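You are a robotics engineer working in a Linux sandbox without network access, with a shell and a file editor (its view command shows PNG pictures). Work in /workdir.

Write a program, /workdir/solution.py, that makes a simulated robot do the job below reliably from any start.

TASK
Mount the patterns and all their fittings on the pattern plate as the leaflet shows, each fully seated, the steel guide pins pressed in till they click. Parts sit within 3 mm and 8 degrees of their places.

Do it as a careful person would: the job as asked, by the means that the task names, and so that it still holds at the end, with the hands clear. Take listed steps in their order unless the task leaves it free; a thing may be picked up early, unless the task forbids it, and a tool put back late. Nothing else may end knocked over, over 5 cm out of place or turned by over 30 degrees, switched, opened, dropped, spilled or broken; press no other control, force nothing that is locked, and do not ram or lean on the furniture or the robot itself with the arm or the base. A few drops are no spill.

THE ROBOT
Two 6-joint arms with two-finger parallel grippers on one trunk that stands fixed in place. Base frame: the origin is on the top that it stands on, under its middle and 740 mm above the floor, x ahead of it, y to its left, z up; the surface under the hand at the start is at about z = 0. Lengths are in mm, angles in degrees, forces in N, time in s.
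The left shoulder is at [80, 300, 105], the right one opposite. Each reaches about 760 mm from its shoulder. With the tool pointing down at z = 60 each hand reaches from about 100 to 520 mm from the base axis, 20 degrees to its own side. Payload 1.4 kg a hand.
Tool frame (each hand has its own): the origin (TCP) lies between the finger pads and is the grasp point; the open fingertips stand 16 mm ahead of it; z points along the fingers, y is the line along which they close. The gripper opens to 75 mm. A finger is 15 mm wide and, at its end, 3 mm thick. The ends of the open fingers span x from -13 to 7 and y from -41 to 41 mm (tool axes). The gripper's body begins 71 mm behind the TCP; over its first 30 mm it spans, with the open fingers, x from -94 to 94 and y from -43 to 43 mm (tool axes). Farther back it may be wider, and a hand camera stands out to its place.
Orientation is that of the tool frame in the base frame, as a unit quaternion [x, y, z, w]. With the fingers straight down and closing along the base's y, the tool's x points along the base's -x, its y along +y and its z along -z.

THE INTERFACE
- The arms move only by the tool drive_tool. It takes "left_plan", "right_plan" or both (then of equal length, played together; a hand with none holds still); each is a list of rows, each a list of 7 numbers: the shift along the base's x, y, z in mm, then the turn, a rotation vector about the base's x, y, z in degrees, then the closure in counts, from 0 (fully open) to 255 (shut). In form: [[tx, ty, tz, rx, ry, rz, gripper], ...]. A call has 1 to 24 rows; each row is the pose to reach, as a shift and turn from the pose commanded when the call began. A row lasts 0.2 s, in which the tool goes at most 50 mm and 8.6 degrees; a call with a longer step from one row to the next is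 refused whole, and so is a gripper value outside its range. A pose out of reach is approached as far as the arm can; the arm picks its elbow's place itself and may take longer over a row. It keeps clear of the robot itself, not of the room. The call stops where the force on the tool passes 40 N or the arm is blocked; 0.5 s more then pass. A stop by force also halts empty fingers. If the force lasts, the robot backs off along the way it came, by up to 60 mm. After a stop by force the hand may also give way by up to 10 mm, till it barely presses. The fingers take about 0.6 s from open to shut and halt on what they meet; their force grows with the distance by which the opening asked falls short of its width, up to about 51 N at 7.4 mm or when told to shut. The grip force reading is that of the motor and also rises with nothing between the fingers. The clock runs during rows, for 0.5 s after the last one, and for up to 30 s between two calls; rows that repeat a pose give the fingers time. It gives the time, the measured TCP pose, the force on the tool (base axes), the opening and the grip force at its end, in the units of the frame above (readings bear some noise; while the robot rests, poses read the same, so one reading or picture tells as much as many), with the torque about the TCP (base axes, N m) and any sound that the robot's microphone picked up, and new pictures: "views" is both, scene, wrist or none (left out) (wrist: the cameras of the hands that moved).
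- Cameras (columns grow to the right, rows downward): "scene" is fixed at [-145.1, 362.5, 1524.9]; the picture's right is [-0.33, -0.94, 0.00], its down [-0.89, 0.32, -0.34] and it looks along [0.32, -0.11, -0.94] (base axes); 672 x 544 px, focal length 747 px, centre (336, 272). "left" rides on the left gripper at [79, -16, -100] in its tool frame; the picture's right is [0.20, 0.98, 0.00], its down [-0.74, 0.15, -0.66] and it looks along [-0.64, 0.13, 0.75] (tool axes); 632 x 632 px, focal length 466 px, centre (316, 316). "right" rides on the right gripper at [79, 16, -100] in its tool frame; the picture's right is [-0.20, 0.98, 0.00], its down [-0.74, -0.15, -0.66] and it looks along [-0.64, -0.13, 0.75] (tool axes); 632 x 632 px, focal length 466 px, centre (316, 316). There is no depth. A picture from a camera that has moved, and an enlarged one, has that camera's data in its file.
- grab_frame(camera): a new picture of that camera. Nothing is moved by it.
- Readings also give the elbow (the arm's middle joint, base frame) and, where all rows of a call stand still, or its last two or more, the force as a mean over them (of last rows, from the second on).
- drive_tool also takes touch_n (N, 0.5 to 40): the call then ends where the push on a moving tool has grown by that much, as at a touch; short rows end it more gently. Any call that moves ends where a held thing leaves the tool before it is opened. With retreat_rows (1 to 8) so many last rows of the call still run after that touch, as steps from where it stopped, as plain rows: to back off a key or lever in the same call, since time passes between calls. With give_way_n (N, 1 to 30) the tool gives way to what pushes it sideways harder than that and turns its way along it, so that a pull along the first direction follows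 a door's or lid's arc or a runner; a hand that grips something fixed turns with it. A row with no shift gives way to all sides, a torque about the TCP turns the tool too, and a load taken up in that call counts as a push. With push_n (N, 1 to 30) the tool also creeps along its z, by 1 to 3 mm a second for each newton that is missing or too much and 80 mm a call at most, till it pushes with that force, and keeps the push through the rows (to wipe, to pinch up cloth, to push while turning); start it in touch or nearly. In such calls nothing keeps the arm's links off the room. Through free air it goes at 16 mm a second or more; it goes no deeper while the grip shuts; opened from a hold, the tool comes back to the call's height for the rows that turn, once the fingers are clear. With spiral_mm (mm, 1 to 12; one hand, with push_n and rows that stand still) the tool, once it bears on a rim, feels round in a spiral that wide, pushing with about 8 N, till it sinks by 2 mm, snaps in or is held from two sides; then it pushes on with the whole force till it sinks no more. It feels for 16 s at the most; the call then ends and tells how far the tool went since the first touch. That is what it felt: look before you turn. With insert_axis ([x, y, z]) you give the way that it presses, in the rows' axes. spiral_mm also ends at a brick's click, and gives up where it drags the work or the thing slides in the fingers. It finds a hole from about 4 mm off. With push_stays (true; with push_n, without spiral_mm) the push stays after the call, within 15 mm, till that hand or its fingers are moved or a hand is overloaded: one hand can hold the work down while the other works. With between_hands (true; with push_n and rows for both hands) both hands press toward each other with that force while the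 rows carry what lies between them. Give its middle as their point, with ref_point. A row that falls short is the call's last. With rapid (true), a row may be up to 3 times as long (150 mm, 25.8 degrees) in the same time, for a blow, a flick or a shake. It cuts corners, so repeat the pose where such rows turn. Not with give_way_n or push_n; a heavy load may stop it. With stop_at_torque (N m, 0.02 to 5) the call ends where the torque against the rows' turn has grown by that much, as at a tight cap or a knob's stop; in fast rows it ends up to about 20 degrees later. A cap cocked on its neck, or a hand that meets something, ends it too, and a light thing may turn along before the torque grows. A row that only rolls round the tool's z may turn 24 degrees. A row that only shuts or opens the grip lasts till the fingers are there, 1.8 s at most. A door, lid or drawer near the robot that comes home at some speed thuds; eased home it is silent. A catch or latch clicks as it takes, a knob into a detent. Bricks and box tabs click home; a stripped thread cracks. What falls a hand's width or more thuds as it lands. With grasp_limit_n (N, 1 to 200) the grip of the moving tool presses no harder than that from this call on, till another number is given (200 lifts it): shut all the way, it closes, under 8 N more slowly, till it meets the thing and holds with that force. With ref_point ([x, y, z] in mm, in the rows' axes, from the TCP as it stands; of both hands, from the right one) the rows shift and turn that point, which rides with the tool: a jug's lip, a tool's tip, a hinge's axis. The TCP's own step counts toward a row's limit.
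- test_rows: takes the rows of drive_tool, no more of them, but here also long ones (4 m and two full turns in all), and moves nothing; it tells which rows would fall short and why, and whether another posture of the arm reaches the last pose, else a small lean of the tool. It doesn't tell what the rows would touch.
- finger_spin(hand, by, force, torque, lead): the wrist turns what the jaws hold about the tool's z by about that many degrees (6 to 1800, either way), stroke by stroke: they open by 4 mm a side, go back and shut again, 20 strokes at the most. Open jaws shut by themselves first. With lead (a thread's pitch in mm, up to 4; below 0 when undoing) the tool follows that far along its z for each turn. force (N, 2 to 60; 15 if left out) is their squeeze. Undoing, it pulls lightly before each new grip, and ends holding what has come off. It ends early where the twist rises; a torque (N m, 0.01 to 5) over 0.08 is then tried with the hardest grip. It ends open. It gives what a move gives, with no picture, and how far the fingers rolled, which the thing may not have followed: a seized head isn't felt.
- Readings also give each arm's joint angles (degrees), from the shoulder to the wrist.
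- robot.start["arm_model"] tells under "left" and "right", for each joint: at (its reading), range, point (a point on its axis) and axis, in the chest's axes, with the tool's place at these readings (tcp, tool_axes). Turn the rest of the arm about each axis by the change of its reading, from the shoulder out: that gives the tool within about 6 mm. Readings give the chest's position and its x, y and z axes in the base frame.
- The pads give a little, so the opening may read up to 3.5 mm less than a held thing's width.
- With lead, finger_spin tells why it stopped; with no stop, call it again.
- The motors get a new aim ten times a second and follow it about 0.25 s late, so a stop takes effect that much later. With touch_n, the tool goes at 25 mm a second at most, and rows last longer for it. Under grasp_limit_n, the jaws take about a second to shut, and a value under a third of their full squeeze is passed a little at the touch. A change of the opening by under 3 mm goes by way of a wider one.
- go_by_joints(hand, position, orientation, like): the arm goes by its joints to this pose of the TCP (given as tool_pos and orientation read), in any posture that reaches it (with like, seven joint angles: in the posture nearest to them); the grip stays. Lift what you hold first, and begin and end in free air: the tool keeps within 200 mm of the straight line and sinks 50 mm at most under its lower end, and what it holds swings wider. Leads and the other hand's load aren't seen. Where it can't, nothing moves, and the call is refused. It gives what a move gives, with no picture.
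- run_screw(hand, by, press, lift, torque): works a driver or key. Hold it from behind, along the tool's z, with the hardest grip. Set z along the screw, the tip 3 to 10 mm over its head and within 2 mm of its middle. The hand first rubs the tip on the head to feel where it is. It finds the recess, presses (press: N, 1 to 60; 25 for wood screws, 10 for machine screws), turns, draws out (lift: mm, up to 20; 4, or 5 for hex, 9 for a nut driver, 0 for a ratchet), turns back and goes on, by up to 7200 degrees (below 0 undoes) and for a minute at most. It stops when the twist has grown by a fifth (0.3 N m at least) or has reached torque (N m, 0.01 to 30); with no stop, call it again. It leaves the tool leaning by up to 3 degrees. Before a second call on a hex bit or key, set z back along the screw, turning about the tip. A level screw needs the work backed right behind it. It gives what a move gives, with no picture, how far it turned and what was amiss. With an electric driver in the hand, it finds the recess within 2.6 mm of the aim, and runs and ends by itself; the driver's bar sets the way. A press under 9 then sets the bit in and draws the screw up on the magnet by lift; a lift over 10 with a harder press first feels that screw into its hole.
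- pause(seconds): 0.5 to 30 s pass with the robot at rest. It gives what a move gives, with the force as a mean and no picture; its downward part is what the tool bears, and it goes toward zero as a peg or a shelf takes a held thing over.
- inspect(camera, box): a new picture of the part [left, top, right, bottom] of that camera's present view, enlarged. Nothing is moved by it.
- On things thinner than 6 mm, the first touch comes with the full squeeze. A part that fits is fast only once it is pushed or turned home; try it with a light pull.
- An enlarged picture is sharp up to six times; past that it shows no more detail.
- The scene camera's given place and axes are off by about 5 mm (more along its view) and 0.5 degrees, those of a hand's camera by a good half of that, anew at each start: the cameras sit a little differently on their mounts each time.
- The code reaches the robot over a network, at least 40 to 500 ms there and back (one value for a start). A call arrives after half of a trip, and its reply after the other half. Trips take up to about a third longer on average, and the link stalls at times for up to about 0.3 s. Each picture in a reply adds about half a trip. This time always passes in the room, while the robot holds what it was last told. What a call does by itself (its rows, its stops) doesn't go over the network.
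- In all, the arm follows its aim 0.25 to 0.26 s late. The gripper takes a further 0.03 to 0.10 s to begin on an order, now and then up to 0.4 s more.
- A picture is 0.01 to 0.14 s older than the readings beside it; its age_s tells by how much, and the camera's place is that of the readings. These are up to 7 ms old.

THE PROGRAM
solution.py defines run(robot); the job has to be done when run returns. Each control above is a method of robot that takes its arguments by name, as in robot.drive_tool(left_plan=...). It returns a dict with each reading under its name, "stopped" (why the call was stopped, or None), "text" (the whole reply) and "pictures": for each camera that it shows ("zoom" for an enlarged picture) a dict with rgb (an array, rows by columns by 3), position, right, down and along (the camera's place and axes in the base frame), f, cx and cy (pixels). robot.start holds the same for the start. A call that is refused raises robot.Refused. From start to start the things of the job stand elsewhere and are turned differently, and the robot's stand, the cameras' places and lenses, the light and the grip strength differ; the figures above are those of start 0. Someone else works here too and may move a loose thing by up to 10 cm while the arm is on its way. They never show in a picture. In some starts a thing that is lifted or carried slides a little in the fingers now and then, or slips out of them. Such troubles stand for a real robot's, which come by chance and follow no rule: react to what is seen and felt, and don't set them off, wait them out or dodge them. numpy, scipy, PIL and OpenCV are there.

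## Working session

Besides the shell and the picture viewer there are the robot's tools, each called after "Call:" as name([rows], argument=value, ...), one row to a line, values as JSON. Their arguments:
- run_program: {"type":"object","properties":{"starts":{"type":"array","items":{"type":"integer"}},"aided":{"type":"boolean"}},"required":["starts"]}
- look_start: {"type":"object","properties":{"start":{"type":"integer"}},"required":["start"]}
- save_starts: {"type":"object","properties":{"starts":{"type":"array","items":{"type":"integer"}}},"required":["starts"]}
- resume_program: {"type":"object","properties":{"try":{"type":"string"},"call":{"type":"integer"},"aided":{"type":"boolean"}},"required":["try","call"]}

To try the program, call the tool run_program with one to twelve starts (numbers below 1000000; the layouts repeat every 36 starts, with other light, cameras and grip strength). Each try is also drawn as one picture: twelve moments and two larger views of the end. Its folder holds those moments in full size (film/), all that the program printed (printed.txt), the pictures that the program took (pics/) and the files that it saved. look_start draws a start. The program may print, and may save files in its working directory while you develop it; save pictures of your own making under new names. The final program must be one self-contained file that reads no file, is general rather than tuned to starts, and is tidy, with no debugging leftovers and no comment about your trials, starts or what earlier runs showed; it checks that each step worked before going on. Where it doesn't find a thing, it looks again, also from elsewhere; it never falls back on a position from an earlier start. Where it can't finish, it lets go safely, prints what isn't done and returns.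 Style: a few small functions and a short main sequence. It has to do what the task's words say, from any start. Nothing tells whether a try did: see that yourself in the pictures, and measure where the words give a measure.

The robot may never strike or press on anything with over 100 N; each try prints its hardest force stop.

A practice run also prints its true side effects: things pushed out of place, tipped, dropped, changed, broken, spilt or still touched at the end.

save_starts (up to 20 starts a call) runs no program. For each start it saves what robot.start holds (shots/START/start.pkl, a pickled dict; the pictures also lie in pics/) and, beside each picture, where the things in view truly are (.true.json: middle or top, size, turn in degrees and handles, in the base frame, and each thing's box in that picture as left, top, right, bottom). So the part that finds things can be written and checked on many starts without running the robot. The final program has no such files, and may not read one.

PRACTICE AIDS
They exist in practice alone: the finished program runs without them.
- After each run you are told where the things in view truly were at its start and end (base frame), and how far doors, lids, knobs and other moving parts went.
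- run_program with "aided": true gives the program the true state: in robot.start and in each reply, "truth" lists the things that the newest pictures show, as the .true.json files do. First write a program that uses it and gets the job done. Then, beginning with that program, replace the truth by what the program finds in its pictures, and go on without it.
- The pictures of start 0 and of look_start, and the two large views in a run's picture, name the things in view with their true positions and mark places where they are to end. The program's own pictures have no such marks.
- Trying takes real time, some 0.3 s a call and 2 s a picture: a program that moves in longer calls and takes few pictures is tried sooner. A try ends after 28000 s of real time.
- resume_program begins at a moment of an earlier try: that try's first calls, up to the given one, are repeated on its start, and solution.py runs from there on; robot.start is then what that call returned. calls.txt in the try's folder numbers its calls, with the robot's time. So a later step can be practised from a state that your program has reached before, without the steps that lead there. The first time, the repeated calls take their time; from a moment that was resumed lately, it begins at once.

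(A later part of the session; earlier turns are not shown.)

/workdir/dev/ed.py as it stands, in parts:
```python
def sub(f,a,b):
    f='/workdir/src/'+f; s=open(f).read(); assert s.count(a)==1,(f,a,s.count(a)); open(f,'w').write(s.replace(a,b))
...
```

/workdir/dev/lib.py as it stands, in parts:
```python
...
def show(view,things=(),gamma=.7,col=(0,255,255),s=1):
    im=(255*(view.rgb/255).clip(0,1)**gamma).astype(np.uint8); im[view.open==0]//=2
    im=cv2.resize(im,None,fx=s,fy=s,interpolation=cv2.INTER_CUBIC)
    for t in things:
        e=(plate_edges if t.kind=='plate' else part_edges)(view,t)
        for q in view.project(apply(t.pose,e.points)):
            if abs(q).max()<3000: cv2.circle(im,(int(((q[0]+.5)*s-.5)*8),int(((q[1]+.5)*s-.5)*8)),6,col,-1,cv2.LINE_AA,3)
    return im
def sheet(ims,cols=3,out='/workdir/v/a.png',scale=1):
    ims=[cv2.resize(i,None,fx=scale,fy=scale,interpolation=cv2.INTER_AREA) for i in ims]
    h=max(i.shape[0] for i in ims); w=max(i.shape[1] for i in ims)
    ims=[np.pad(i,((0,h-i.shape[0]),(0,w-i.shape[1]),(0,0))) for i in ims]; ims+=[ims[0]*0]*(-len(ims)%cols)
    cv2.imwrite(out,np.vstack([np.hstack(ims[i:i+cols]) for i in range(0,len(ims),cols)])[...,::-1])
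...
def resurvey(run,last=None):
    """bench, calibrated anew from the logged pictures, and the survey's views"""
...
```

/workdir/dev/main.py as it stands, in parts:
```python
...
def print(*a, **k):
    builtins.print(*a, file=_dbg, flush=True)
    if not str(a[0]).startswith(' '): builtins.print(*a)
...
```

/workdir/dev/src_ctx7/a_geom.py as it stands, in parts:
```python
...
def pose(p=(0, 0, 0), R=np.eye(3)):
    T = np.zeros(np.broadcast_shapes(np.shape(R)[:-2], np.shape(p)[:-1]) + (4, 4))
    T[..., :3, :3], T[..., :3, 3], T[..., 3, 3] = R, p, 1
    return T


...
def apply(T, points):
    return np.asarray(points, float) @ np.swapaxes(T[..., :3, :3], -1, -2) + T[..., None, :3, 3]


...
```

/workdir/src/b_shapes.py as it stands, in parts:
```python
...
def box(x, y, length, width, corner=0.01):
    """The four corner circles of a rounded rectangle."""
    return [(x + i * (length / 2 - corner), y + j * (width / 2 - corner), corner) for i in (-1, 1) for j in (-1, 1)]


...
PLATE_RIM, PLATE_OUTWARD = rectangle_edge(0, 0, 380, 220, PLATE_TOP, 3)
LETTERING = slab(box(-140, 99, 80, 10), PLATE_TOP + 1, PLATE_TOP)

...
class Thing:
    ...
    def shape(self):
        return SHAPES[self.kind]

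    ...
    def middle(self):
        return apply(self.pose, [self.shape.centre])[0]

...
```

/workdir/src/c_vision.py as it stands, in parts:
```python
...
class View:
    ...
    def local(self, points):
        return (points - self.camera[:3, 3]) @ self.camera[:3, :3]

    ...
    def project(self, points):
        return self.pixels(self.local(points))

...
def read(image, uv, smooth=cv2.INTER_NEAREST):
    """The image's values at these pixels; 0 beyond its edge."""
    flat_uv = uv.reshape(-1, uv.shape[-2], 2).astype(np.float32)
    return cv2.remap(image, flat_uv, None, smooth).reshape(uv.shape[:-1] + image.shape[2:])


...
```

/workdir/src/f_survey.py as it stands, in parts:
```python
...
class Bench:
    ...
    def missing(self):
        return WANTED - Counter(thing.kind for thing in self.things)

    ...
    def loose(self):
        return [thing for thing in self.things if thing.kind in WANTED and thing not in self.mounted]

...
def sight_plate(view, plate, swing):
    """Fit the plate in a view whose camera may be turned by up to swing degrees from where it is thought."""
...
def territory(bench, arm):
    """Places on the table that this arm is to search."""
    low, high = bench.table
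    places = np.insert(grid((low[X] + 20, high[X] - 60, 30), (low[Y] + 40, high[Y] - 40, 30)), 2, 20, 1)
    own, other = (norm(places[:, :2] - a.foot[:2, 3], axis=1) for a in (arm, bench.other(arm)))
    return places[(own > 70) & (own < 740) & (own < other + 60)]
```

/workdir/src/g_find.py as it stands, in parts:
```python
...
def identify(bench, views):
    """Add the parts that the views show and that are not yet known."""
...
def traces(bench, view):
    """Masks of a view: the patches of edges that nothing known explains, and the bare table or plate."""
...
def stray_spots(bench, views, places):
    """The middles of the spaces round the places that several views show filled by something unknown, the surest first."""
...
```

```bash
cd /workdir; cat src/i_handle.py src/j_main.py
```

```text
# ---------------------------------------------------------------- handling

SLIDES = twist([(x, 0, z, 0, turn, 0) for turn, x, z in product((0, -14, 14), (0, -7, 7), (0, 7, -6))])
FEELERS = [(0, 0), (1.2, 0), (-1.2, 0), (0, 0), (2.5, 0), (-2.5, 0), (0, 1.2), (0, -1.2), (3.8, 0), (-3.8, 0)]  # along and across the hand


def hover(bench, arm, poses):
    """Go to the first of some poses that the arm can reach with room to spare."""
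    room, load = bench.room(arm, arm.held), arm.held and apply(arm.hold, arm.held.shape.probes)
    q = arm.joints(np.array(poses), 1)
    q[[fold(setting) > SAFE_FOLD and not arm.may_fold(setting[None], 0.5) for setting in q]] = np.nan
    worth = sum(2 * room.admits(arm, q, arm.opening, margin, load) for margin in (3, 10)) + ~np.isnan(q[:, 0]) + (q[:, 2] > 38)
    if not worth.any():
        raise Failure("it is out of reach")
    bench.travel(arm, q[worth.argmax()], room)


def approach(bench, thing, move):
    """Bring the open hand over a thing, and measure where the tool has to go to take it."""
    arm, planned, low = move.arm, thing.pose, hover_height(thing)
    grasp = grasps(thing.kind).tools[move.grasp]
    arm.opening = WIDE_OPEN
    for heights in ((low + 50, low + 25, low), (low,)):
        hover(bench, arm, [arm.above(thing.pose @ grasp, height) for height in heights])
        view = bench.look(arm)
        observe(bench, view, thing)
        if thing not in bench.things or norm(thing.corners - apply(planned, thing.shape.corners), axis=1).max() > 14:
            raise Failure("it is not where it was")
    found = best_fit(view, thing, along_sight(view, thing, (0, 4, 8, -4)), (5, 5, 5, 0.5, 0.5, 4), 12, others=bench.things)
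    print("    take", untwist(inv(pose(thing.middle)) @ found.move @ pose(thing.middle)), round(found.share, 2), gap(planned, thing.pose))  #DBG
    if found.share < 0.4:
        bench.forget(thing, thing.middle)
        raise Failure("it can't be made out")
    return found.move @ thing.pose @ grasp


def take(bench, thing, move):
    arm, options, low = move.arm, grasps(thing.kind), hover_height(thing)
    T = approach(bench, thing, move)
    arm.opening = options.openings[move.grasp]
    arm.glide(arm.above(T, low - 25))
    arm.settle(arm.above(T, low - 25), 3)
    arm.glide(arm.above(T, 10))
    arm.settle(T, 1.3)
    arm.taken = arm.hold = inv(arm.tool()) @ T @ inv(options.holds[move.grasp])
    arm.grip(0)
    print("    grip", arm.width, options.widths[move.grasp], gap(T, arm.tool()), arm.reply[arm.name + "_wrist_force"])  #DBG
    if abs(arm.width - options.widths[move.grasp] + 1) > 3.5:
        let_go(arm, options.openings[move.grasp], low)
        raise Failure("the fingers missed it")
    arm.held, arm.proof, thing.floor = thing, 0, -10
    arm.glide(arm.above(T, 15), arm.above(T, low))
    sight_held(bench, bench.look(arm))


def let_go(arm, opening, height):
    T, arm.held = arm.tool(), None
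    arm.grip(min(opening, WIDE_OPEN))
    arm.glide(arm.above(T, 15), arm.above(T, height))


def unmoved(bench, view):
    """Whether the held thing has been seen before, and much of its outline is still in the same place."""
    arm = view.arm
    return arm.proof and best_fit(view, arm.held, [arm.tool() @ arm.hold @ inv(arm.held.pose)], [0.1] * 6, 2, others=bench.things).share > 0.6


def sight_held(bench, view):
    """Measure how the thing lies in the hand; it may have slid since it was taken."""
    arm, thing = view.arm, view.arm.held
    axes, thing.pose = arm.tool() @ pose(PAD), arm.tool() @ arm.taken
    found = best_fit(view, thing, along_sight(view, thing, (0, 3, -3)), (2, 1.5, 2, 1.5, 4, 2), 12, axes, bench.things)
    print("    held", untwist(inv(axes) @ found.move @ axes), found.count, found.misses)  #DBG
    if found.misses > 5 + found.count / 6:
        slides, turn = (SLIDES[:9], 3) if thing.shape.peg else (SLIDES, 8)
        slid = best_fit(view, thing, axes @ slides @ inv(axes), (4, 2, 4, 2, turn, 4), 16, axes, bench.things)
        print("   slid?", bench.robot.n, untwist(inv(axes) @ slid.move @ axes), found.count, found.misses, slid.count, slid.misses)  #DBG
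        if slid.share > max(found.share + 0.15, 0.7) and slid.count > found.count + 6 and not unmoved(bench, view):
            found, arm.taken, arm.proof = slid, inv(arm.tool()) @ slid.move @ thing.pose, 0
    if found.share > 0.55 and found.count > 0.7 * arm.proof:
        arm.hold, arm.proof = inv(arm.tool()) @ found.move @ thing.pose, max(found.count, arm.proof)
    thing.pose = arm.tool() @ arm.hold
    return found.misses < 15 + 2 * found.count


def sight_assembly(bench, view, point):
    """The move from where the plate and its parts are thought to be to where this view has them, if it does."""
    axes = pose(point)
    found = fit(view, bench.mounted, (8, 8, 5, 1, 1, 1.5), 20, axes, bench.things)
    print("    plate", untwist(inv(axes) @ found.move @ axes), round(found.share, 2), found.count, np.sqrt(np.diag(found.spread)))  #DBG
    return found.move if found.share > 0.4 else None


def sight_mounted(bench, view, shift, thing, sigma, reach):
    """Fit a thing on the plate in a view that has the plate moved by shift; its move is told without that shift."""
    others = [replace(t, pose=shift @ t.pose) if t in bench.mounted else t for t in bench.things if t is not thing]
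    seen = replace(thing, pose=shift @ thing.pose, floor=thing.floor + (shift @ thing.pose - thing.pose)[Z, 3])
    found = fit(view, [seen], sigma, reach, others=others)
    return replace(found, move=inv(shift) @ found.move @ shift)


def line_up(bench, arm, target, holder):
    """Look, and work out the tool pose at which the held thing is at its target."""
    view = bench.look(arm)
    if not sight_held(bench, view):
        raise Failure("it can't be made out in the hand")
    shift = sight_assembly(bench, view, target[:3, 3])
    if shift is None:
        raise Failure("the plate can't be made out")
    if holder is not bench.plate:
        found = sight_mounted(bench, view, shift, holder, (0.7, 0.7, 0.3, 0.2, 0.2, 0.5), 5)
        print("    holder", gap(holder.pose, found.move @ holder.pose), round(found.share, 2), found.count)  #DBG
        target = found.move @ target if found.share > 0.5 else target
    return shift @ target @ inv(arm.hold)


def seat_depth(thing):
    return thing.shape.peg or PLATE_TOP - RECESS_FLOOR


def entry_height(bench, thing, target):
    """How high over its target a thing must be to stand clear of its neighbours."""
    if thing.shape.peg:
        return thing.shape.peg
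    return -Room([solid for t in bench.mounted for solid in t.solids]).headroom(apply(target, thing.shape.probes), 3, 0)


def press_home(arm, T, point):
    """Push a guide pin ever harder, and tell whether it clicked."""
    for force in (6, 9, 12, 15, 18, 22, 26):
        arm.creep(arm.pressing(T, point, force), 4, 4, 4)
        clicked = any(sound in str(arm.reply.get("heard")) for sound in ("snap", "click"))
        print("   press", force, gap(T, arm.tool()), arm.reply[arm.name + "_wrist_force"], arm.reply.get("heard"))  #DBG
        if clicked or (force > 10 and gap(T, arm.tool())[Z] > 5):
            break
    arm.creep(arm.pressing(T, point, 2), 6, 4, 4)
    return clicked


def slide_in(arm, T):
    """Dip a runner bar's free end into its groove, lay the bar down, and draw it outward till its eye drops in."""
    seat = T @ arm.hold
    inward, outward = (pose(shift * seat[:3, X]) @ T for shift in (-0.7, 7))
    dipped = seat @ pose(R=rot(Y, -2.5)) @ inv(seat) @ inward
    arm.settle(lifted(dipped, 11.5), 0.8, 2)
    arm.creep(lifted(dipped, 4), 12, 8, 8)
    print("      dip", gap(dipped, arm.tool()))  #DBG
    arm.creep(arm.pressing(inward, seat[:3, 3], 1), 6, 6, 4)
    print("      lay", untwist(inv(seat) @ arm.tool() @ inv(T) @ seat))  #DBG
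    arm.creep(arm.pressing(outward, seat[:3, 3], 1), 8, 10, 4)
    print("     draw", untwist(inv(seat) @ arm.tool() @ inv(T) @ seat))  #DBG


def insert(bench, move, holder):
    """Lower the held thing into its seat, feeling round for it if it meets the rim."""
    arm, thing, target = move.arm, move.arm.held, move.target
    depth, entry = seat_depth(thing), entry_height(bench, thing, target)
    thing.floor = target[Z, 3] + depth + 1.5
    hover(bench, arm, [arm.above(target @ inv(arm.hold), entry + extra, entry + 6) for extra in (30, 45, 65, 18)])
    T = line_up(bench, arm, target, holder)
    arm.glide(lifted(T, entry + 6))
    for ahead, aside in FEELERS:
        arm.settle(lifted(T, entry + 6), 4)
        T = line_up(bench, arm, target, holder)
        T = pose(rot(Z, yaw_of(T)) @ (ahead, aside, 0)) @ T
        e0 = e1 = np.zeros(6)  #DBG
        if thing.kind == "runner bar" and entry < depth + 2:
            slide_in(arm, T)
        else:
            arm.settle(lifted(T, entry + 2.5), 0.8, 2)
            e0 = gap(T, arm.tool())  #DBG
            arm.creep(lifted(T, depth - 4), 12 + (entry - depth) / 3, 8 + int((entry - depth) / 3), 8)
            e1 = gap(T, arm.tool())  #DBG
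        arm.creep(arm.pressing(T, target[:3, 3], 2), 4, 4, 6)
        print("   peck", bench.robot.n, round(entry), (ahead, aside), e0[:3], e1[:3], gap(T, arm.tool()), arm.reply[arm.name + "_wrist_force"])  #DBG
        proud = gap(T, arm.tool())[Z]
        if (proud < 8.5 and press_home(arm, T, target[:3, 3])) if thing.kind == "guide pin" else proud < 3.2:
            return
        arm.creep(lifted(T, entry + 3), 6, 2, 6)
    raise Failure("it does not go into its seat")


def close_views(bench, arm, thing, count=3):
    """Views of a thing from places that show it well."""
    room = bench.room(arm)
    stops = viewpoints(arm, room, [thing.middle], 170, 300, 3000)
    stops = stops[np.argsort(norm(stops - arm.q, axis=1))[:40]]
    worth = [showing(arm.blank_view(q), thing, bench.things) for q in stops]
    yield from views_from(bench, arm, room, stops[np.argsort(worth)[::-1][:count]])


def seated(bench, thing, views, needed=1):
    """Whether a thing is in its seat; views are taken until enough of them clearly show it there."""
    errors = []
    for view in views:
        shift = sight_assembly(bench, view, thing.middle)
        found = shift is not None and sight_mounted(bench, view, shift, thing, (3, 3, 3, 2, 2, 2), 16)
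        if found and found.count + found.misses > 7:
            off = apply(found.move, thing.corners) - thing.corners
            rise = off[:, Z].max() - min(off[:, Z].min(), 0)
            errors.append(max(rise, norm(off.mean(0)[:2]) - 0.7) if found.share > 0.5 else 6)
            print("   check", bench.robot.n, thing.kind, untwist(inv(thing.pose) @ found.move @ thing.pose), np.round(errors[-1], 1), found.count, found.misses)  #DBG
            if len(errors) >= needed and np.median(errors) < 1.5:
                return True
    return np.median(errors) < 3 if errors else needed == 1


def mount(bench, move, holder):
    arm, thing = move.arm, move.arm.held
    insert(bench, move, holder)
    arm.creep(arm.pressing(arm.tool(), move.target[:3, 3], 1), 2, 0, 4)
    thing.pose = move.target
    let_go(arm, grasps(thing.kind).widths[move.grasp] + SPARE, hover_height(thing))
    arm.grip(WIDE_OPEN)
    if not seated(bench, thing, chain([bench.look(arm)], close_views(bench, arm, thing))):
        bench.forget(thing, thing.middle)
        raise Failure("it does not sit in its seat")
    bench.mounted.append(thing)


def set_down(bench, arm, target):
    """Stand the held thing on the table."""
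    thing = arm.held
    thing.floor = -10
    hover(bench, arm, [arm.above(target @ inv(arm.hold), height) for height in (HOVER, 60, 80, 30)])
    sight_held(bench, bench.look(arm))
    T = target @ inv(arm.hold)
    arm.glide(arm.above(T, 12))
    arm.settle(arm.above(T, 12), 3)
    for height in (0, -4, -8, -12):
        arm.creep(lifted(T, height), 8)
        print("      down", height, gap(T, arm.tool()), arm.reply[arm.name + "_wrist_force"])  #DBG
        if gap(T, arm.tool())[Z] > height + 2.5:
            break
    arm.creep(lifted(arm.tool(), -1), 2, 0, 4)
    thing.pose = target
    let_go(arm, arm.width + SPARE, hover_height(thing))


# -------------------------------------------------------------------- task

PATIENCE = 4  # how often the same thing may go wrong with one part
PIN_HOLDERS = [("core print", ("flange pattern", "wheel pattern", "lever pattern")), ("sprue pin", ("sprue base",)),
               ("riser pin", ("runner bar",)), ("guide pin", ("bush",))]


def seats(bench):
    """The leaflet's steps in their order: a kind of part, what takes it, and its pose there."""
    for kind, x, y, turn in RECESSES:
        yield kind, bench.plate, bench.plate.pose @ flat(x, y, RECESS_FLOOR, turn)
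    for kind, holders in PIN_HOLDERS:
        for holder in [thing for thing in bench.mounted if thing.kind in holders]:
            x, z, _ = holder.shape.hole
            yield kind, holder, holder.pose @ flat(x, 0, z - SHAPES[kind].peg)


def filled(bench, kind, goal):
    return any(thing.kind == kind and norm(gap(thing.pose, goal)[:3]) < 10 for thing in bench.mounted)


def put_aside(bench, arm):
    """Set the held thing down on a free part of the table, upright if the hand can."""
    thing, room = arm.held, bench.room(arm, arm.held)
    targets = waypoints(bench, thing, arm.tool(), [arm], [arm], 400)
    turned = pose(R=rot(Z, RANDOM.uniform(-60, 60, len(targets))) @ (arm.tool() @ arm.hold)[:3, :3])
    turned[:, :3, 3] = targets[:, :3, 3] * (1, 1, 0) - apply(turned, thing.shape.corners).min(1) * (0, 0, 1)
    targets = np.vstack([targets, turned])
    low, high = (arm.joints(arm.above(targets @ inv(arm.hold), height), 6) for height in (6, HOVER))
    free = room.admits(arm, low + 0 * high, arm.width + SPARE, 8, rise=0)
    if not free.any():
        raise Failure("there is no place to set it down")
    set_down(bench, arm, targets[free.argmax()])


def free_hands(bench):
    """Get both hands empty and clear of everything."""
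    for arm in bench.arms:
        if arm.held and arm.width < 6:
            bench.forget(arm.held, arm.tool()[:3, 3])
            arm.held = None
        if not arm.held and arm.opening < arm.width + 6:
            arm.grip(min(arm.width + SPARE, WIDE_OPEN))
        if arm.held or arm.tool()[Z, 3] < 100:
            arm.withdraw()
        if arm.held:
            put_aside(bench, arm)


def choose(bench, kind, goal):
    """The nearest loose part of this kind that a hand can take, and its next move."""
    things = sorted((thing for thing in bench.loose() if thing.kind == kind), key=lambda t: norm(t.middle - goal[:3, 3]))
    for thing in things:
        move = plan(bench, thing, goal)
        if move.cost < np.inf:
            return thing, move
    for thing in things:
        bench.forget(thing, thing.middle)
    raise Failure("no hand can take it" if things else "it is nowhere to be seen")


def catch_up(bench, kind, goal):
    """Look for the parts that have strayed; one of this kind that proves to be in its seat stays there."""
    while bench.last_seen:
        search(bench, *bench.last_seen.popitem())
    if not any(thing.kind == kind for thing in bench.loose()):
        search(bench, kind)
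    for thing in bench.loose():
        places = apply(goal, thing.shape.corners)
        if thing.kind == kind and norm(thing.corners[:, None] - places, axis=2).min(1).max() < 7:
            found, thing.pose, thing.floor = thing.pose, goal, goal[Z, 3] + seat_depth(thing) + 1.5
            arm = min(bench.arms, key=lambda arm: arm.strain(thing.middle))
            if seated(bench, thing, close_views(bench, arm, thing), 2):
                bench.mounted.append(thing)
            else:
                thing.pose = found


def advance(bench, kind, holder, goal):
    """Make one move with a part of this kind: into its seat, or to where it can be taken anew."""
    thing, move = choose(bench, kind, goal)
    G = grasps(kind); print(f"  {kind} {thing.middle.round()} up {thing.pose[Z, Z]:.1f} {move.arm.name} c{move.cost:.1f} w{G.widths[move.grasp]} tilt {np.degrees(np.arcsin(-(move.target @ G.holds[move.grasp])[Z, X])):.0f} pad {apply(G.holds[move.grasp], [PAD])[0].round()} final {move.final} {move.target[:2, 3].round()} call {bench.robot.n} q {move.arm.joints(thing.pose @ G.tools[move.grasp], -90).round()}")  #DBG
    arm, grasp = move.arm, grasps(kind).tools[move.grasp]
    arm.shunned.append(arm.joints(thing.pose @ grasp, -90))
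    take(bench, thing, move)
    arm.shunned[-1] = arm.joints(move.target @ grasp, -90)
    if move.final:
        mount(bench, move, holder)
    else:
        set_down(bench, arm, move.target)
    arm.shunned.pop()


def fit_part(bench, kind, holder, goal):
    """Bring a part of this kind to its seat, trying again in other ways when something goes wrong."""
    troubles = Counter()
    for arm in bench.arms:
        arm.shunned = []
    for _ in range(16):
        try:
            free_hands(bench)
            catch_up(bench, kind, goal)
            if not filled(bench, kind, goal):
                advance(bench, kind, holder, goal)
        except Failure as failure:
            print("FAILURE", bench.robot.n, kind, failure)  #DBG
            troubles[str(failure)] += 1
        if filled(bench, kind, goal):
            return
        if max(troubles.values(), default=0) > PATIENCE:
            break
    print(f"A {kind} could not be mounted: {'; '.join(troubles) or 'it stayed out of reach'}.")


def inspect_work(bench):
    """Look at all mounted parts once more; those that have left their seats count as missing."""
    parts = [thing for thing in bench.mounted if thing.kind in WANTED]
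    for arm in bench.arms:
        own = [t for t in parts if norm(t.middle - arm.foot[:3, 3]) < norm(t.middle - bench.other(arm).foot[:3, 3])]
        views = sweep(bench, arm, np.array([t.middle for t in own]), 2, limit=4) if own else []
        for thing in own:
            clear = [view for view in views if showing(view, thing, bench.things) > 0.3]
            if not seated(bench, thing, chain(clear, close_views(bench, arm, thing))):
                print("UNSEATED", bench.robot.n, thing.kind, thing.middle)  #DBG
                bench.mounted.remove(thing)
                bench.forget(thing, thing.middle)


def finish(bench):
    """Leave both hands empty and clear of the work."""
    for _ in range(4):
        try:
            free_hands(bench)
            for arm in bench.arms:
                bench.park(arm)
            return
        except Failure as failure:
            print(f"The hands are not yet clear: {failure}.")


def assemble(bench):
    """Fill the empty seats in the leaflet's order, then check them all."""
    for kind, holder, goal in seats(bench):
        if not filled(bench, kind, goal):
            fit_part(bench, kind, holder, goal)
    finish(bench)
    inspect_work(bench)


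def run(robot):
    bench = Bench(robot)
    try:
        survey(bench)
        for _ in range(2):
            if bench.lacking():
                assemble(bench)
    except (Failure, robot.Refused) as failure:
        print(f"The job had to be broken off: {failure}.")
    finish(bench)
    print("Not mounted: " + ", ".join(bench.lacking().elements()) if bench.lacking() else "All parts are mounted.")
```

```bash
cd /workdir; cat dev/lib.py dev/tap.py dev/main.py dev/run1.py dev/ed.py dev/d.sh; ls dev runs
```

```text
import glob,pickle,sys,time,os,json
for f in sorted(glob.glob('/workdir/src/*.py')): exec(compile(open(f).read(),f,'exec'))
np.set_printoptions(precision=2,suppress=True,linewidth=200)
def cam_of(p):
    U,_,V=np.linalg.svd(np.array([p['right'],p['down'],p['along']]).T); return pose(p['position'],U@V)
def show(view,things=(),gamma=.7,col=(0,255,255),s=1):
    im=(255*(view.rgb/255).clip(0,1)**gamma).astype(np.uint8); im[view.open==0]//=2
    im=cv2.resize(im,None,fx=s,fy=s,interpolation=cv2.INTER_CUBIC)
    for t in things:
        e=(plate_edges if t.kind=='plate' else part_edges)(view,t)
        for q in view.project(apply(t.pose,e.points)):
            if abs(q).max()<3000: cv2.circle(im,(int(((q[0]+.5)*s-.5)*8),int(((q[1]+.5)*s-.5)*8)),6,col,-1,cv2.LINE_AA,3)
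    return im
def sheet(ims,cols=3,out='/workdir/v/a.png',scale=1):
    ims=[cv2.resize(i,None,fx=scale,fy=scale,interpolation=cv2.INTER_AREA) for i in ims]
    h=max(i.shape[0] for i in ims); w=max(i.shape[1] for i in ims)
    ims=[np.pad(i,((0,h-i.shape[0]),(0,w-i.shape[1]),(0,0))) for i in ims]; ims+=[ims[0]*0]*(-len(ims)%cols)
    cv2.imwrite(out,np.vstack([np.hstack(ims[i:i+cols]) for i in range(0,len(ims),cols)])[...,::-1])
def load(run):
    out=[]; f=open(glob.glob(f'/workdir/runs/{run}')[0]+'/log.pkl','rb')
    try:
        while True: out.append(pickle.load(f))
    except Exception: return out
def pic(p): return {**p,'rgb':cv2.imdecode(p['rgb'],cv2.IMREAD_COLOR)} if p['rgb'].ndim<3 else p
class Fake:
    Refused=Exception
    def __init__(s,L): s.start=dict(L[0][3]); s.start['pictures']={k:pic(p) for k,p in s.start['pictures'].items()}
def views_of(L,b,errors=True):
    """yield (n, view) for hand pictures, replaying the readings"""
    for n,name,kw,rep in L[1:]:
        if 'left_tool_pos' in rep:
            for a in b.arms: a.note(rep)
        if name=='grab_frame' and kw['camera']!='scene':
            a=b.arms[kw['camera']=='right']; p=pic(rep['pictures'][kw['camera']])
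            class R: grab_frame=staticmethod(lambda camera:{'pictures':{camera:p}})
            a.robot=R; v=b.look(a); v.n=n; yield v
def scene_of(L,k=-1):
    p=pic([r['pictures']['scene'] for _,_,_,r in L if 'scene' in r['pictures']][k]); return View(p,cam_of(p))
def survey_of(run):
    L=load(run); b=Bench(Fake(L)); e,P=pickle.load(open(f'/workdir/runs/{run}/cal.pkl','rb'))
    for a,x in zip(b.arms,e): a.errors=x
    b.plate=Thing('plate',P); return b,list(views_of(L,b))
def truth_of(s):
    out={}
    for f in glob.glob(f'/workdir/shots/{s}/pics/*.true.json'):
        for t in json.load(open(f))['things']: out[t['name'],tuple(t['centre'])]=t
    return list(out.values())
def fits_of(run):
    L={n:rep for n,_,_,rep in load(run)}; f=open(glob.glob(f'/workdir/runs/{run}')[0]+'/fits.pkl','rb')
    while True:
        try: d=pickle.load(f)
        except Exception: return
        n=d['n']
        while not L[n]['pictures']: n-=1
        d['view']=View(pic(next(iter(L[n]['pictures'].values()))),d['camera']); d['view'].open=cv2.imdecode(d['open'],0)
        T=[Thing(*t) for t in d['all']]; d['things']=[T[i] for i in d['things']]; d['others']=[T[i] for i in d['others']]
        yield d
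def overlay(d,move=None,s=1,zoom=None):
    move=d['move'] if move is None else move; v=d['view']; T=[replace(t,pose=move@t.pose) for t in d['things']]
    im=show(v,T,s=s)
    if zoom:
        c=v.project(d['axes'][None,:3,3] if d['axes'] is not None else T[0].middle[None])[0].clip(zoom,632-zoom).astype(int)
        im=im[(c[1]-zoom)*s:(c[1]+zoom)*s,(c[0]-zoom)*s:(c[0]+zoom)*s].copy()
    cv2.putText(im,f"{d['n']} {d['who']} {d['share']:.2f}",(3,16),0,.6,(255,255,0),2); return im
def bench_of(path):
    g=dict(globals()); src=open('/workdir/dev/main.py').read(); exec(src[src.index('def restore'):src.index('def begin')],g)
    return g['restore'](None,pickle.load(open('/workdir/runs/'+path,'rb')))
def view_file(b,arm,path):
    p=json.load(open(path+'.json')); p['rgb']=cv2.imread(path+'.png')[...,::-1]
    class R: grab_frame=staticmethod(lambda camera:{'pictures':{camera:p}})
    arm.robot=R; return b.look(arm)
def resurvey(run,last=None):
    """bench, calibrated anew from the logged pictures, and the survey's views"""
    L=load(run); b=Bench(Fake(L))
    if last is None:
        snaps=sorted(int(f.split('_')[-1][:-4]) for f in glob.glob(f'/workdir/runs/{run}/snap_*.pkl')); last=snaps[0] if snaps else len(L)
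    L=[x for x in L if x[0]<=last]
    b.plate=max((find_plate(scene_of(L,k)) for k in (0,-1)),key=lambda p:p.score); leaf=inv(b.plate.pose)@b.leaflet.pose
    for a in b.arms: b.choose_rest(a,(70,35,0))
    V=[]; cnt=Counter()
    for v in views_of(L,b):
        V.append(v); cnt[v.arm]+=1
        if cnt[v.arm]<=10:
            s=sight_plate(v,b.plate,11 if sum(x.arm is v.arm for x in b.sightings)<4 else 5)
            if s: b.sightings.append(s); adjust(b.arms,b.plate,b.sightings)
    b.leaflet.pose=b.plate.pose@leaf
    for v in V: v.camera=v.arm.camera(v.q)
    b.mounted=[b.plate]+[Thing("bush", b.plate.pose @ flat(x, y, PLATE_TOP), PLATE_TOP) for x, y in BUSHES]
    b.things=b.mounted+find_rack(b,V); return b,V


class Tap:
    """dev only: logs calls and replies"""
    def __init__(s, robot):
        s.r = robot; s.start = robot.start; s.Refused = robot.Refused; s.n = 0; s.last = robot.start
        s.f = open('log.pkl', 'wb'); s.dump('start', {}, robot.start)
    def dump(s, name, kw, r):
        import pickle
        r = dict(r); r['pictures'] = {k: {**p, 'rgb': cv2.imencode('.png', p['rgb'])[1]} for k, p in (r.get('pictures') or {}).items()}
        pickle.dump((s.n, name, kw, r), s.f); s.f.flush()
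    def __getattr__(s, name):
        def call(**kw):
            s.n += 1
            r = getattr(s.r, name)(**kw); s.dump(name, kw, r)
            if r.get('stopped'): print('   [stopped]', s.n, r['stopped'])
            return r
        return call

RESUME = None
def snapshot(b, k):
    import pickle
    r = b.robot; b.robot = None
    for a in b.arms: a.robot = None; a.reply = {x: y for x, y in a.reply.items() if x != 'pictures'}
    import io
    class P(pickle.Pickler):
        def reducer_override(s, o):
            return NotImplemented
        def persistent_id(s, o):
            return o.__name__ if isinstance(o, type) and o.__name__ in ('Bench', 'Arm', 'Thing', 'Sighting') else None
    import copyreg
    def plain(o): return dict(o.__dict__)
    T = list(dict.fromkeys(b.things + b.mounted))
    d = dict(k=k, arms=[{x: y for x, y in a.__dict__.items() if x not in ('lens', 'held', 'robot')} for a in b.arms], things=[plain(t) for t in T],
             mounted=[T.index(t) for t in b.mounted], table=b.table, leaflet=plain(b.leaflet), lens=[{**a.lens, 'rgb': a.lens['rgb'].shape} for a in b.arms])
    pickle.dump(d, open(f'snap_{r.n}.pkl', 'wb'))
    b.robot = r
    for a in b.arms: a.robot = r
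def restore(robot, d):
    b = Bench.__new__(Bench); b.robot = robot; b.arms = []
    for x, lens in zip(d['arms'], d['lens']):
        a = Arm.__new__(Arm); a.__dict__.update(x); a.robot = robot; a.held = None; a.taken = np.eye(4); a.proof = 0; a.shunned = []; a.low[2] = 24; a.high[3] = 87; a.lens = {**lens, 'rgb': np.zeros(lens['rgb'], np.uint8)}; b.arms.append(a)
    b.things = [Thing(**t) for t in d['things']]; b.mounted = [b.things[i] for i in d['mounted']]; b.plate = b.mounted[0]
    b.table, b.leaflet, b.unseen, b.sightings = d['table'], Thing(**d['leaflet']), [], []
    b.last_seen = {}
    return b
def begin(robot):
    import pickle, base64, time
    np.set_printoptions(precision=1, suppress=True, linewidth=200)
    robot = Tap(robot)
    if RESUME:
        d = pickle.loads(base64.b64decode(RESUME[1])); robot.n = RESUME[0]
        return restore(robot, d), d['k']
    b = Bench(robot); survey(b); print('survey', robot.n, round(time.process_time()), b.missing(), [(t.kind, round(float(t.score), 2)) for t in b.loose() if t.score < .7])
    return b, 0
import builtins
_dbg = open('dbg.txt', 'w')
def print(*a, **k):
    builtins.print(*a, file=_dbg, flush=True)
    if not str(a[0]).startswith(' '): builtins.print(*a)
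_fit, _fits = fit, open('fits.pkl', 'wb')
def fit(view, things, sigma, reach, axes=None, others=()):
    import pickle, sys
    found = _fit(view, things, sigma, reach, axes, others)
    who = sys._getframe(1).f_code.co_name
    if who == 'best_fit': return found
    if hasattr(view, 'arm') and who not in ('sight_plate', '<listcomp>', 'confirm'):
        T = list(dict.fromkeys(list(things) + list(others)))
        pickle.dump(dict(n=view.arm.robot.n, who=who, camera=view.camera, open=cv2.imencode('.png', view.open)[1], all=[(t.kind, t.pose, t.floor) for t in T],
                         things=[T.index(t) for t in things], others=[T.index(t) for t in others], sigma=sigma, reach=reach, axes=axes, move=found.move, share=found.share), _fits); _fits.flush()
    return found
_best = best_fit
def best_fit(view, thing, starts, sigma, reach, axes=None, others=()):
    import pickle, sys
    found = _best(view, thing, starts, sigma, reach, axes, others)
    if hasattr(view, 'arm'):
        T = list(dict.fromkeys([thing] + list(others)))
        pickle.dump(dict(n=view.arm.robot.n, who=sys._getframe(1).f_code.co_name, camera=view.camera, open=cv2.imencode('.png', view.open)[1], all=[(t.kind, t.pose, t.floor) for t in T],
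                         things=[0], others=[T.index(t) for t in others], sigma=sigma, reach=reach, axes=axes, move=found.move, share=found.share), _fits); _fits.flush()
    return found
def run(robot):
    b, k0 = begin(robot)
    for again in range(2):
        for k, (kind, holder, goal) in enumerate(seats(b)):
            if not filled(b, kind, goal):
                if not any(a.held for a in b.arms): snapshot(b, k)
                if k >= LAST: return
                fit_part(b, kind, holder, goal)
                if not filled(b, kind, goal) and STOP: return finish(b)
        finish(b)
        snapshot(b, 19)
        inspect_work(b)
        lacking = WANTED - Counter(thing.kind for thing in b.mounted)
        if not lacking: break
    finish(b)
    import time
    print("DONE", dict(lacking), "cpu", round(time.process_time()))
LAST, STOP = 19, True
def sub(f,a,b):
    f='/workdir/src/'+f; s=open(f).read(); assert s.count(a)==1,(f,a,s.count(a)); open(f,'w').write(s.replace(a,b))
def cut(f,a,b,new):
    f='/workdir/src/'+f; s=open(f).read(); i=s.index(a); j=s.index(b,i+1) if b else len(s); open(f,'w').write(s[:i]+new+s[j:])
#!/bin/bash
# d.sh [run]  short debug log
r=${1:-$(ls -d /workdir/runs/* | tail -1)}; [ -d $r ] || r=/workdir/runs/$r
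grep -v 'settle\|    held\|    plate' $r/dbg.txt | cut -c1-175
dev:
__pycache__
cache.py
cal2.py
calfit.py
cover.py
d.sh
det.py
det2.py
ed.py
exp1.py
exp2.py
fing.py
fits.py
gp.py
gview.py
kin.py
lag.py
lag2.py
lag3.py
lib.py
main.py
mkplanlive.py
near.py
near1.py
near2.py
near3.py
pics.py
plan24.py
planlive.py
plansim.py
plansnap.py
plate0.py
probe.py
probe2.py
probe_fit.py
probe_fit2.py
probe_fit3.py
probe_fit4.py
probe_fit5.py
probe_fit6.py
rec.py
rect.py
resid.py
resid2.py
run1.py
run2.py
run_near.py
shape.py
shape2.py
shapefit.py
src_ctx5
src_ctx6
src_ctx7
t1.py
tap.py
x1.py
x2.py
x3.py
zooms.py

runs:
002_start0
004_start0
005_start0
006_start0
007_start0
008_start7
009_start7
010_start0
011_start0
011_start3
011_start7
012_start0
012_start10
012_start21
012_start22
012_start3
012_start4
012_start6
012_start7
013_start0
013_start10
013_start21
013_start22
013_start3
013_start4
013_start6
014_start0
015_start0
016_start0
017_start0
018_start0
019_start0
020_start0
021_start0
022_start0
023_start0
024_start0
025_start0
026_start0
027_start0
028_start0
029_start0
030_start0
031_start0
032_start1
032_start10
032_start2
032_start3
032_start4
032_start5
032_start6
032_start7
033_start6
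034_start7
035_start8
036_start8
037_start10
037_start13
037_start20
037_start22
037_start6
037_start8
038_start10
038_start12
038_start13
038_start20
038_start22
038_start3
038_start6
038_start8
```

```bash
cd /workdir; cat > dev/x1.py <<'EOF'
exec(open('/workdir/dev/lib.py').read())
import builtins
t0=time.time()
ims=[]
for run,last in (('038_start8',97),('038_start20',101),('038_start12',99)):
    b,V=resurvey(run,last)
    identify(b,V[::-1]); print(run,len(V),'missing',b.missing(),[(t.kind,t.middle.round().tolist(),round(float(t.score),2)) for t in b.loose() if t.score<.72 or t.kind=='core print'],round(time.time()-t0))
    # rectified plate top
    best=sorted(V,key=lambda v:norm(v.local(apply(b.plate.pose,[(-145,93,20)])[0]))+1000*(read(v.open,v.project(apply(b.plate.pose,[(-185,93,20),(-110,93,20)]))).min()==0))[0]
    s=sight_plate(best,b.plate,3)
    if s: best.camera=b.plate.pose@inv(s.local)
    P=np.stack(np.broadcast_arrays(np.arange(-200,200,.5)[None,:],np.arange(120,-120,-.5)[:,None],20),-1)
    im=read(best.rgb,best.project(apply(b.plate.pose,P.reshape(-1,3))).reshape(P.shape[:2]+(2,)),cv2.INTER_LINEAR).astype(np.uint8).copy()
    L=LETTERING; cv2.rectangle(im,(int((L[:,0].min()+200)*2),int((120-L[:,1].max())*2)),(int((L[:,0].max()+200)*2),int((120-L[:,1].min())*2)),(255,0,0),1)
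    ims.append(im)
    for arm in b.arms:
        print(arm.name,[s.round().tolist() for s in stray_spots(b,V,territory(b,arm))[:6]],round(time.time()-t0))
sheet(ims,cols=2)
EOF
python3 dev/x1.py
```

```text
038_start8 43 missing Counter() [('core print', [346.0, -550.0, 16.0], 0.94), ('core print', [85.0, -67.0, 16.0], 0.94), ('core print', [542.0, -258.0, 16.0], 0.92)] 29
left [[186.0, 396.0, 12.0], [340.0, -10.0, 16.0], [116.0, 170.0, 18.0], [231.0, 424.0, 19.0], [419.0, 511.0, 13.0]] 30
right [[268.0, -270.0, 9.0], [490.0, -160.0, 8.0], [134.0, -341.0, 27.0], [402.0, -233.0, 9.0], [173.0, -423.0, 23.0], [260.0, -330.0, 64.0]] 32
038_start20 44 missing Counter({'riser pin': 1}) [('core print', [249.0, -122.0, 16.0], 0.91), ('core print', [351.0, -369.0, 16.0], 0.86), ('core print', [43.0, 95.0, 16.0], 0.82), ('guide pin', [14.0, -75.0, 32.0], 0.72), ('gate block', [375.0, -437.0, 9.0], 0.7)] 54
left [[40.0, 110.0, 11.0], [0.0, 503.0, 11.0], [455.0, -5.0, 12.0], [159.0, 489.0, 16.0]] 56
right [[249.0, -110.0, 8.0], [330.0, -340.0, 23.0], [371.0, -154.0, 9.0], [110.0, -350.0, 8.0], [-22.0, -264.0, 18.0], [-2.0, -227.0, 46.0]] 57
038_start12 44 missing Counter() [('core print', [224.0, -360.0, 16.0], 0.94), ('core print', [294.0, -347.0, 16.0], 0.94), ('core print', [109.0, -196.0, 16.0], 0.8), ('runner bar', [338.0, 444.0, 12.0], 0.72)] 91
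left [[157.0, -20.0, 8.0], [253.0, 116.0, 14.0], [306.0, 120.0, 13.0], [329.0, 238.0, 12.0], [355.0, 120.0, 12.0], [560.0, 150.0, 8.0]] 92
right [[540.0, -350.0, 8.0], [157.0, -20.0, 8.0], [515.0, -556.0, 20.0], [160.0, -340.0, 16.0], [227.0, -343.0, 8.0], [420.0, -260.0, 16.0]] 93
```

View /workdir/v/a.png

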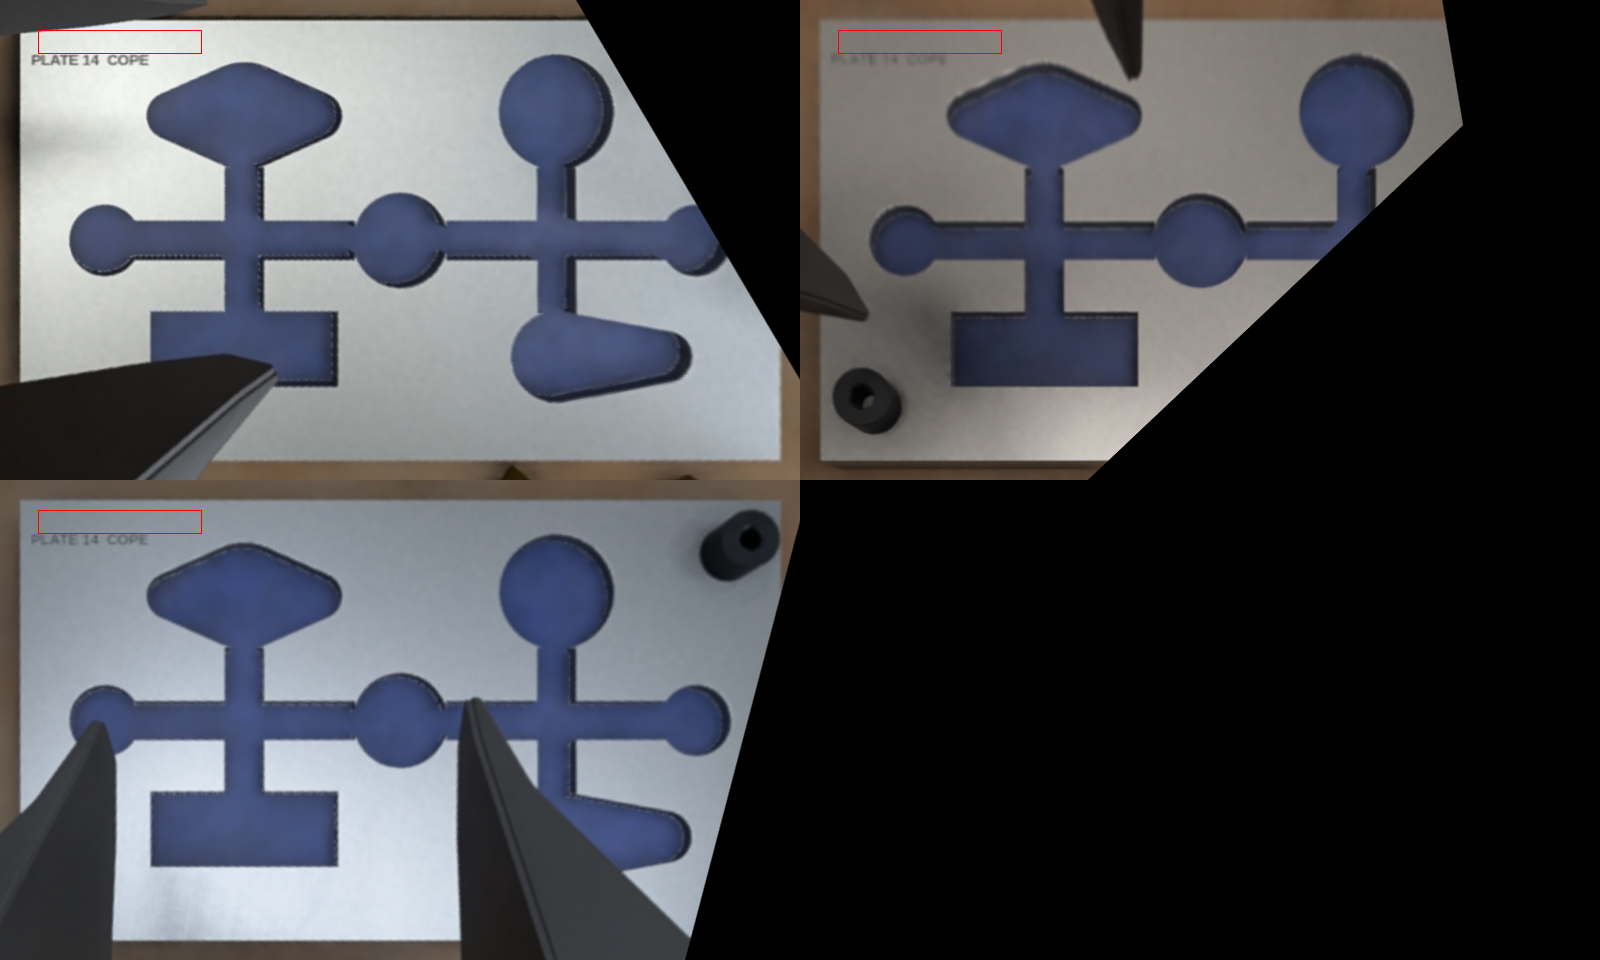

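```bash
cd /workdir; python3 - <<'EOF'
exec(open('dev/ed.py').read())
sub('b_shapes.py','box(-140, 99, 80, 10)','box(-155, 90, 60, 6)')
EOF
cat > dev/x1.py <<'EOF'
exec(open('/workdir/dev/lib.py').read())
b,V=resurvey('038_start20',101)
identify(b,V[::-1])
ims=[]
for v in V[-20:][::2]+V[22:24]:
    f,bare=traces(b,v); im=show(v); im[f>0]=im[f>0]//2+np.array([0,127,127],np.uint8); ims.append(im)
sheet(ims,cols=4,scale=.62)
EOF
python3 dev/x1.py
```

```text
(no output)
```

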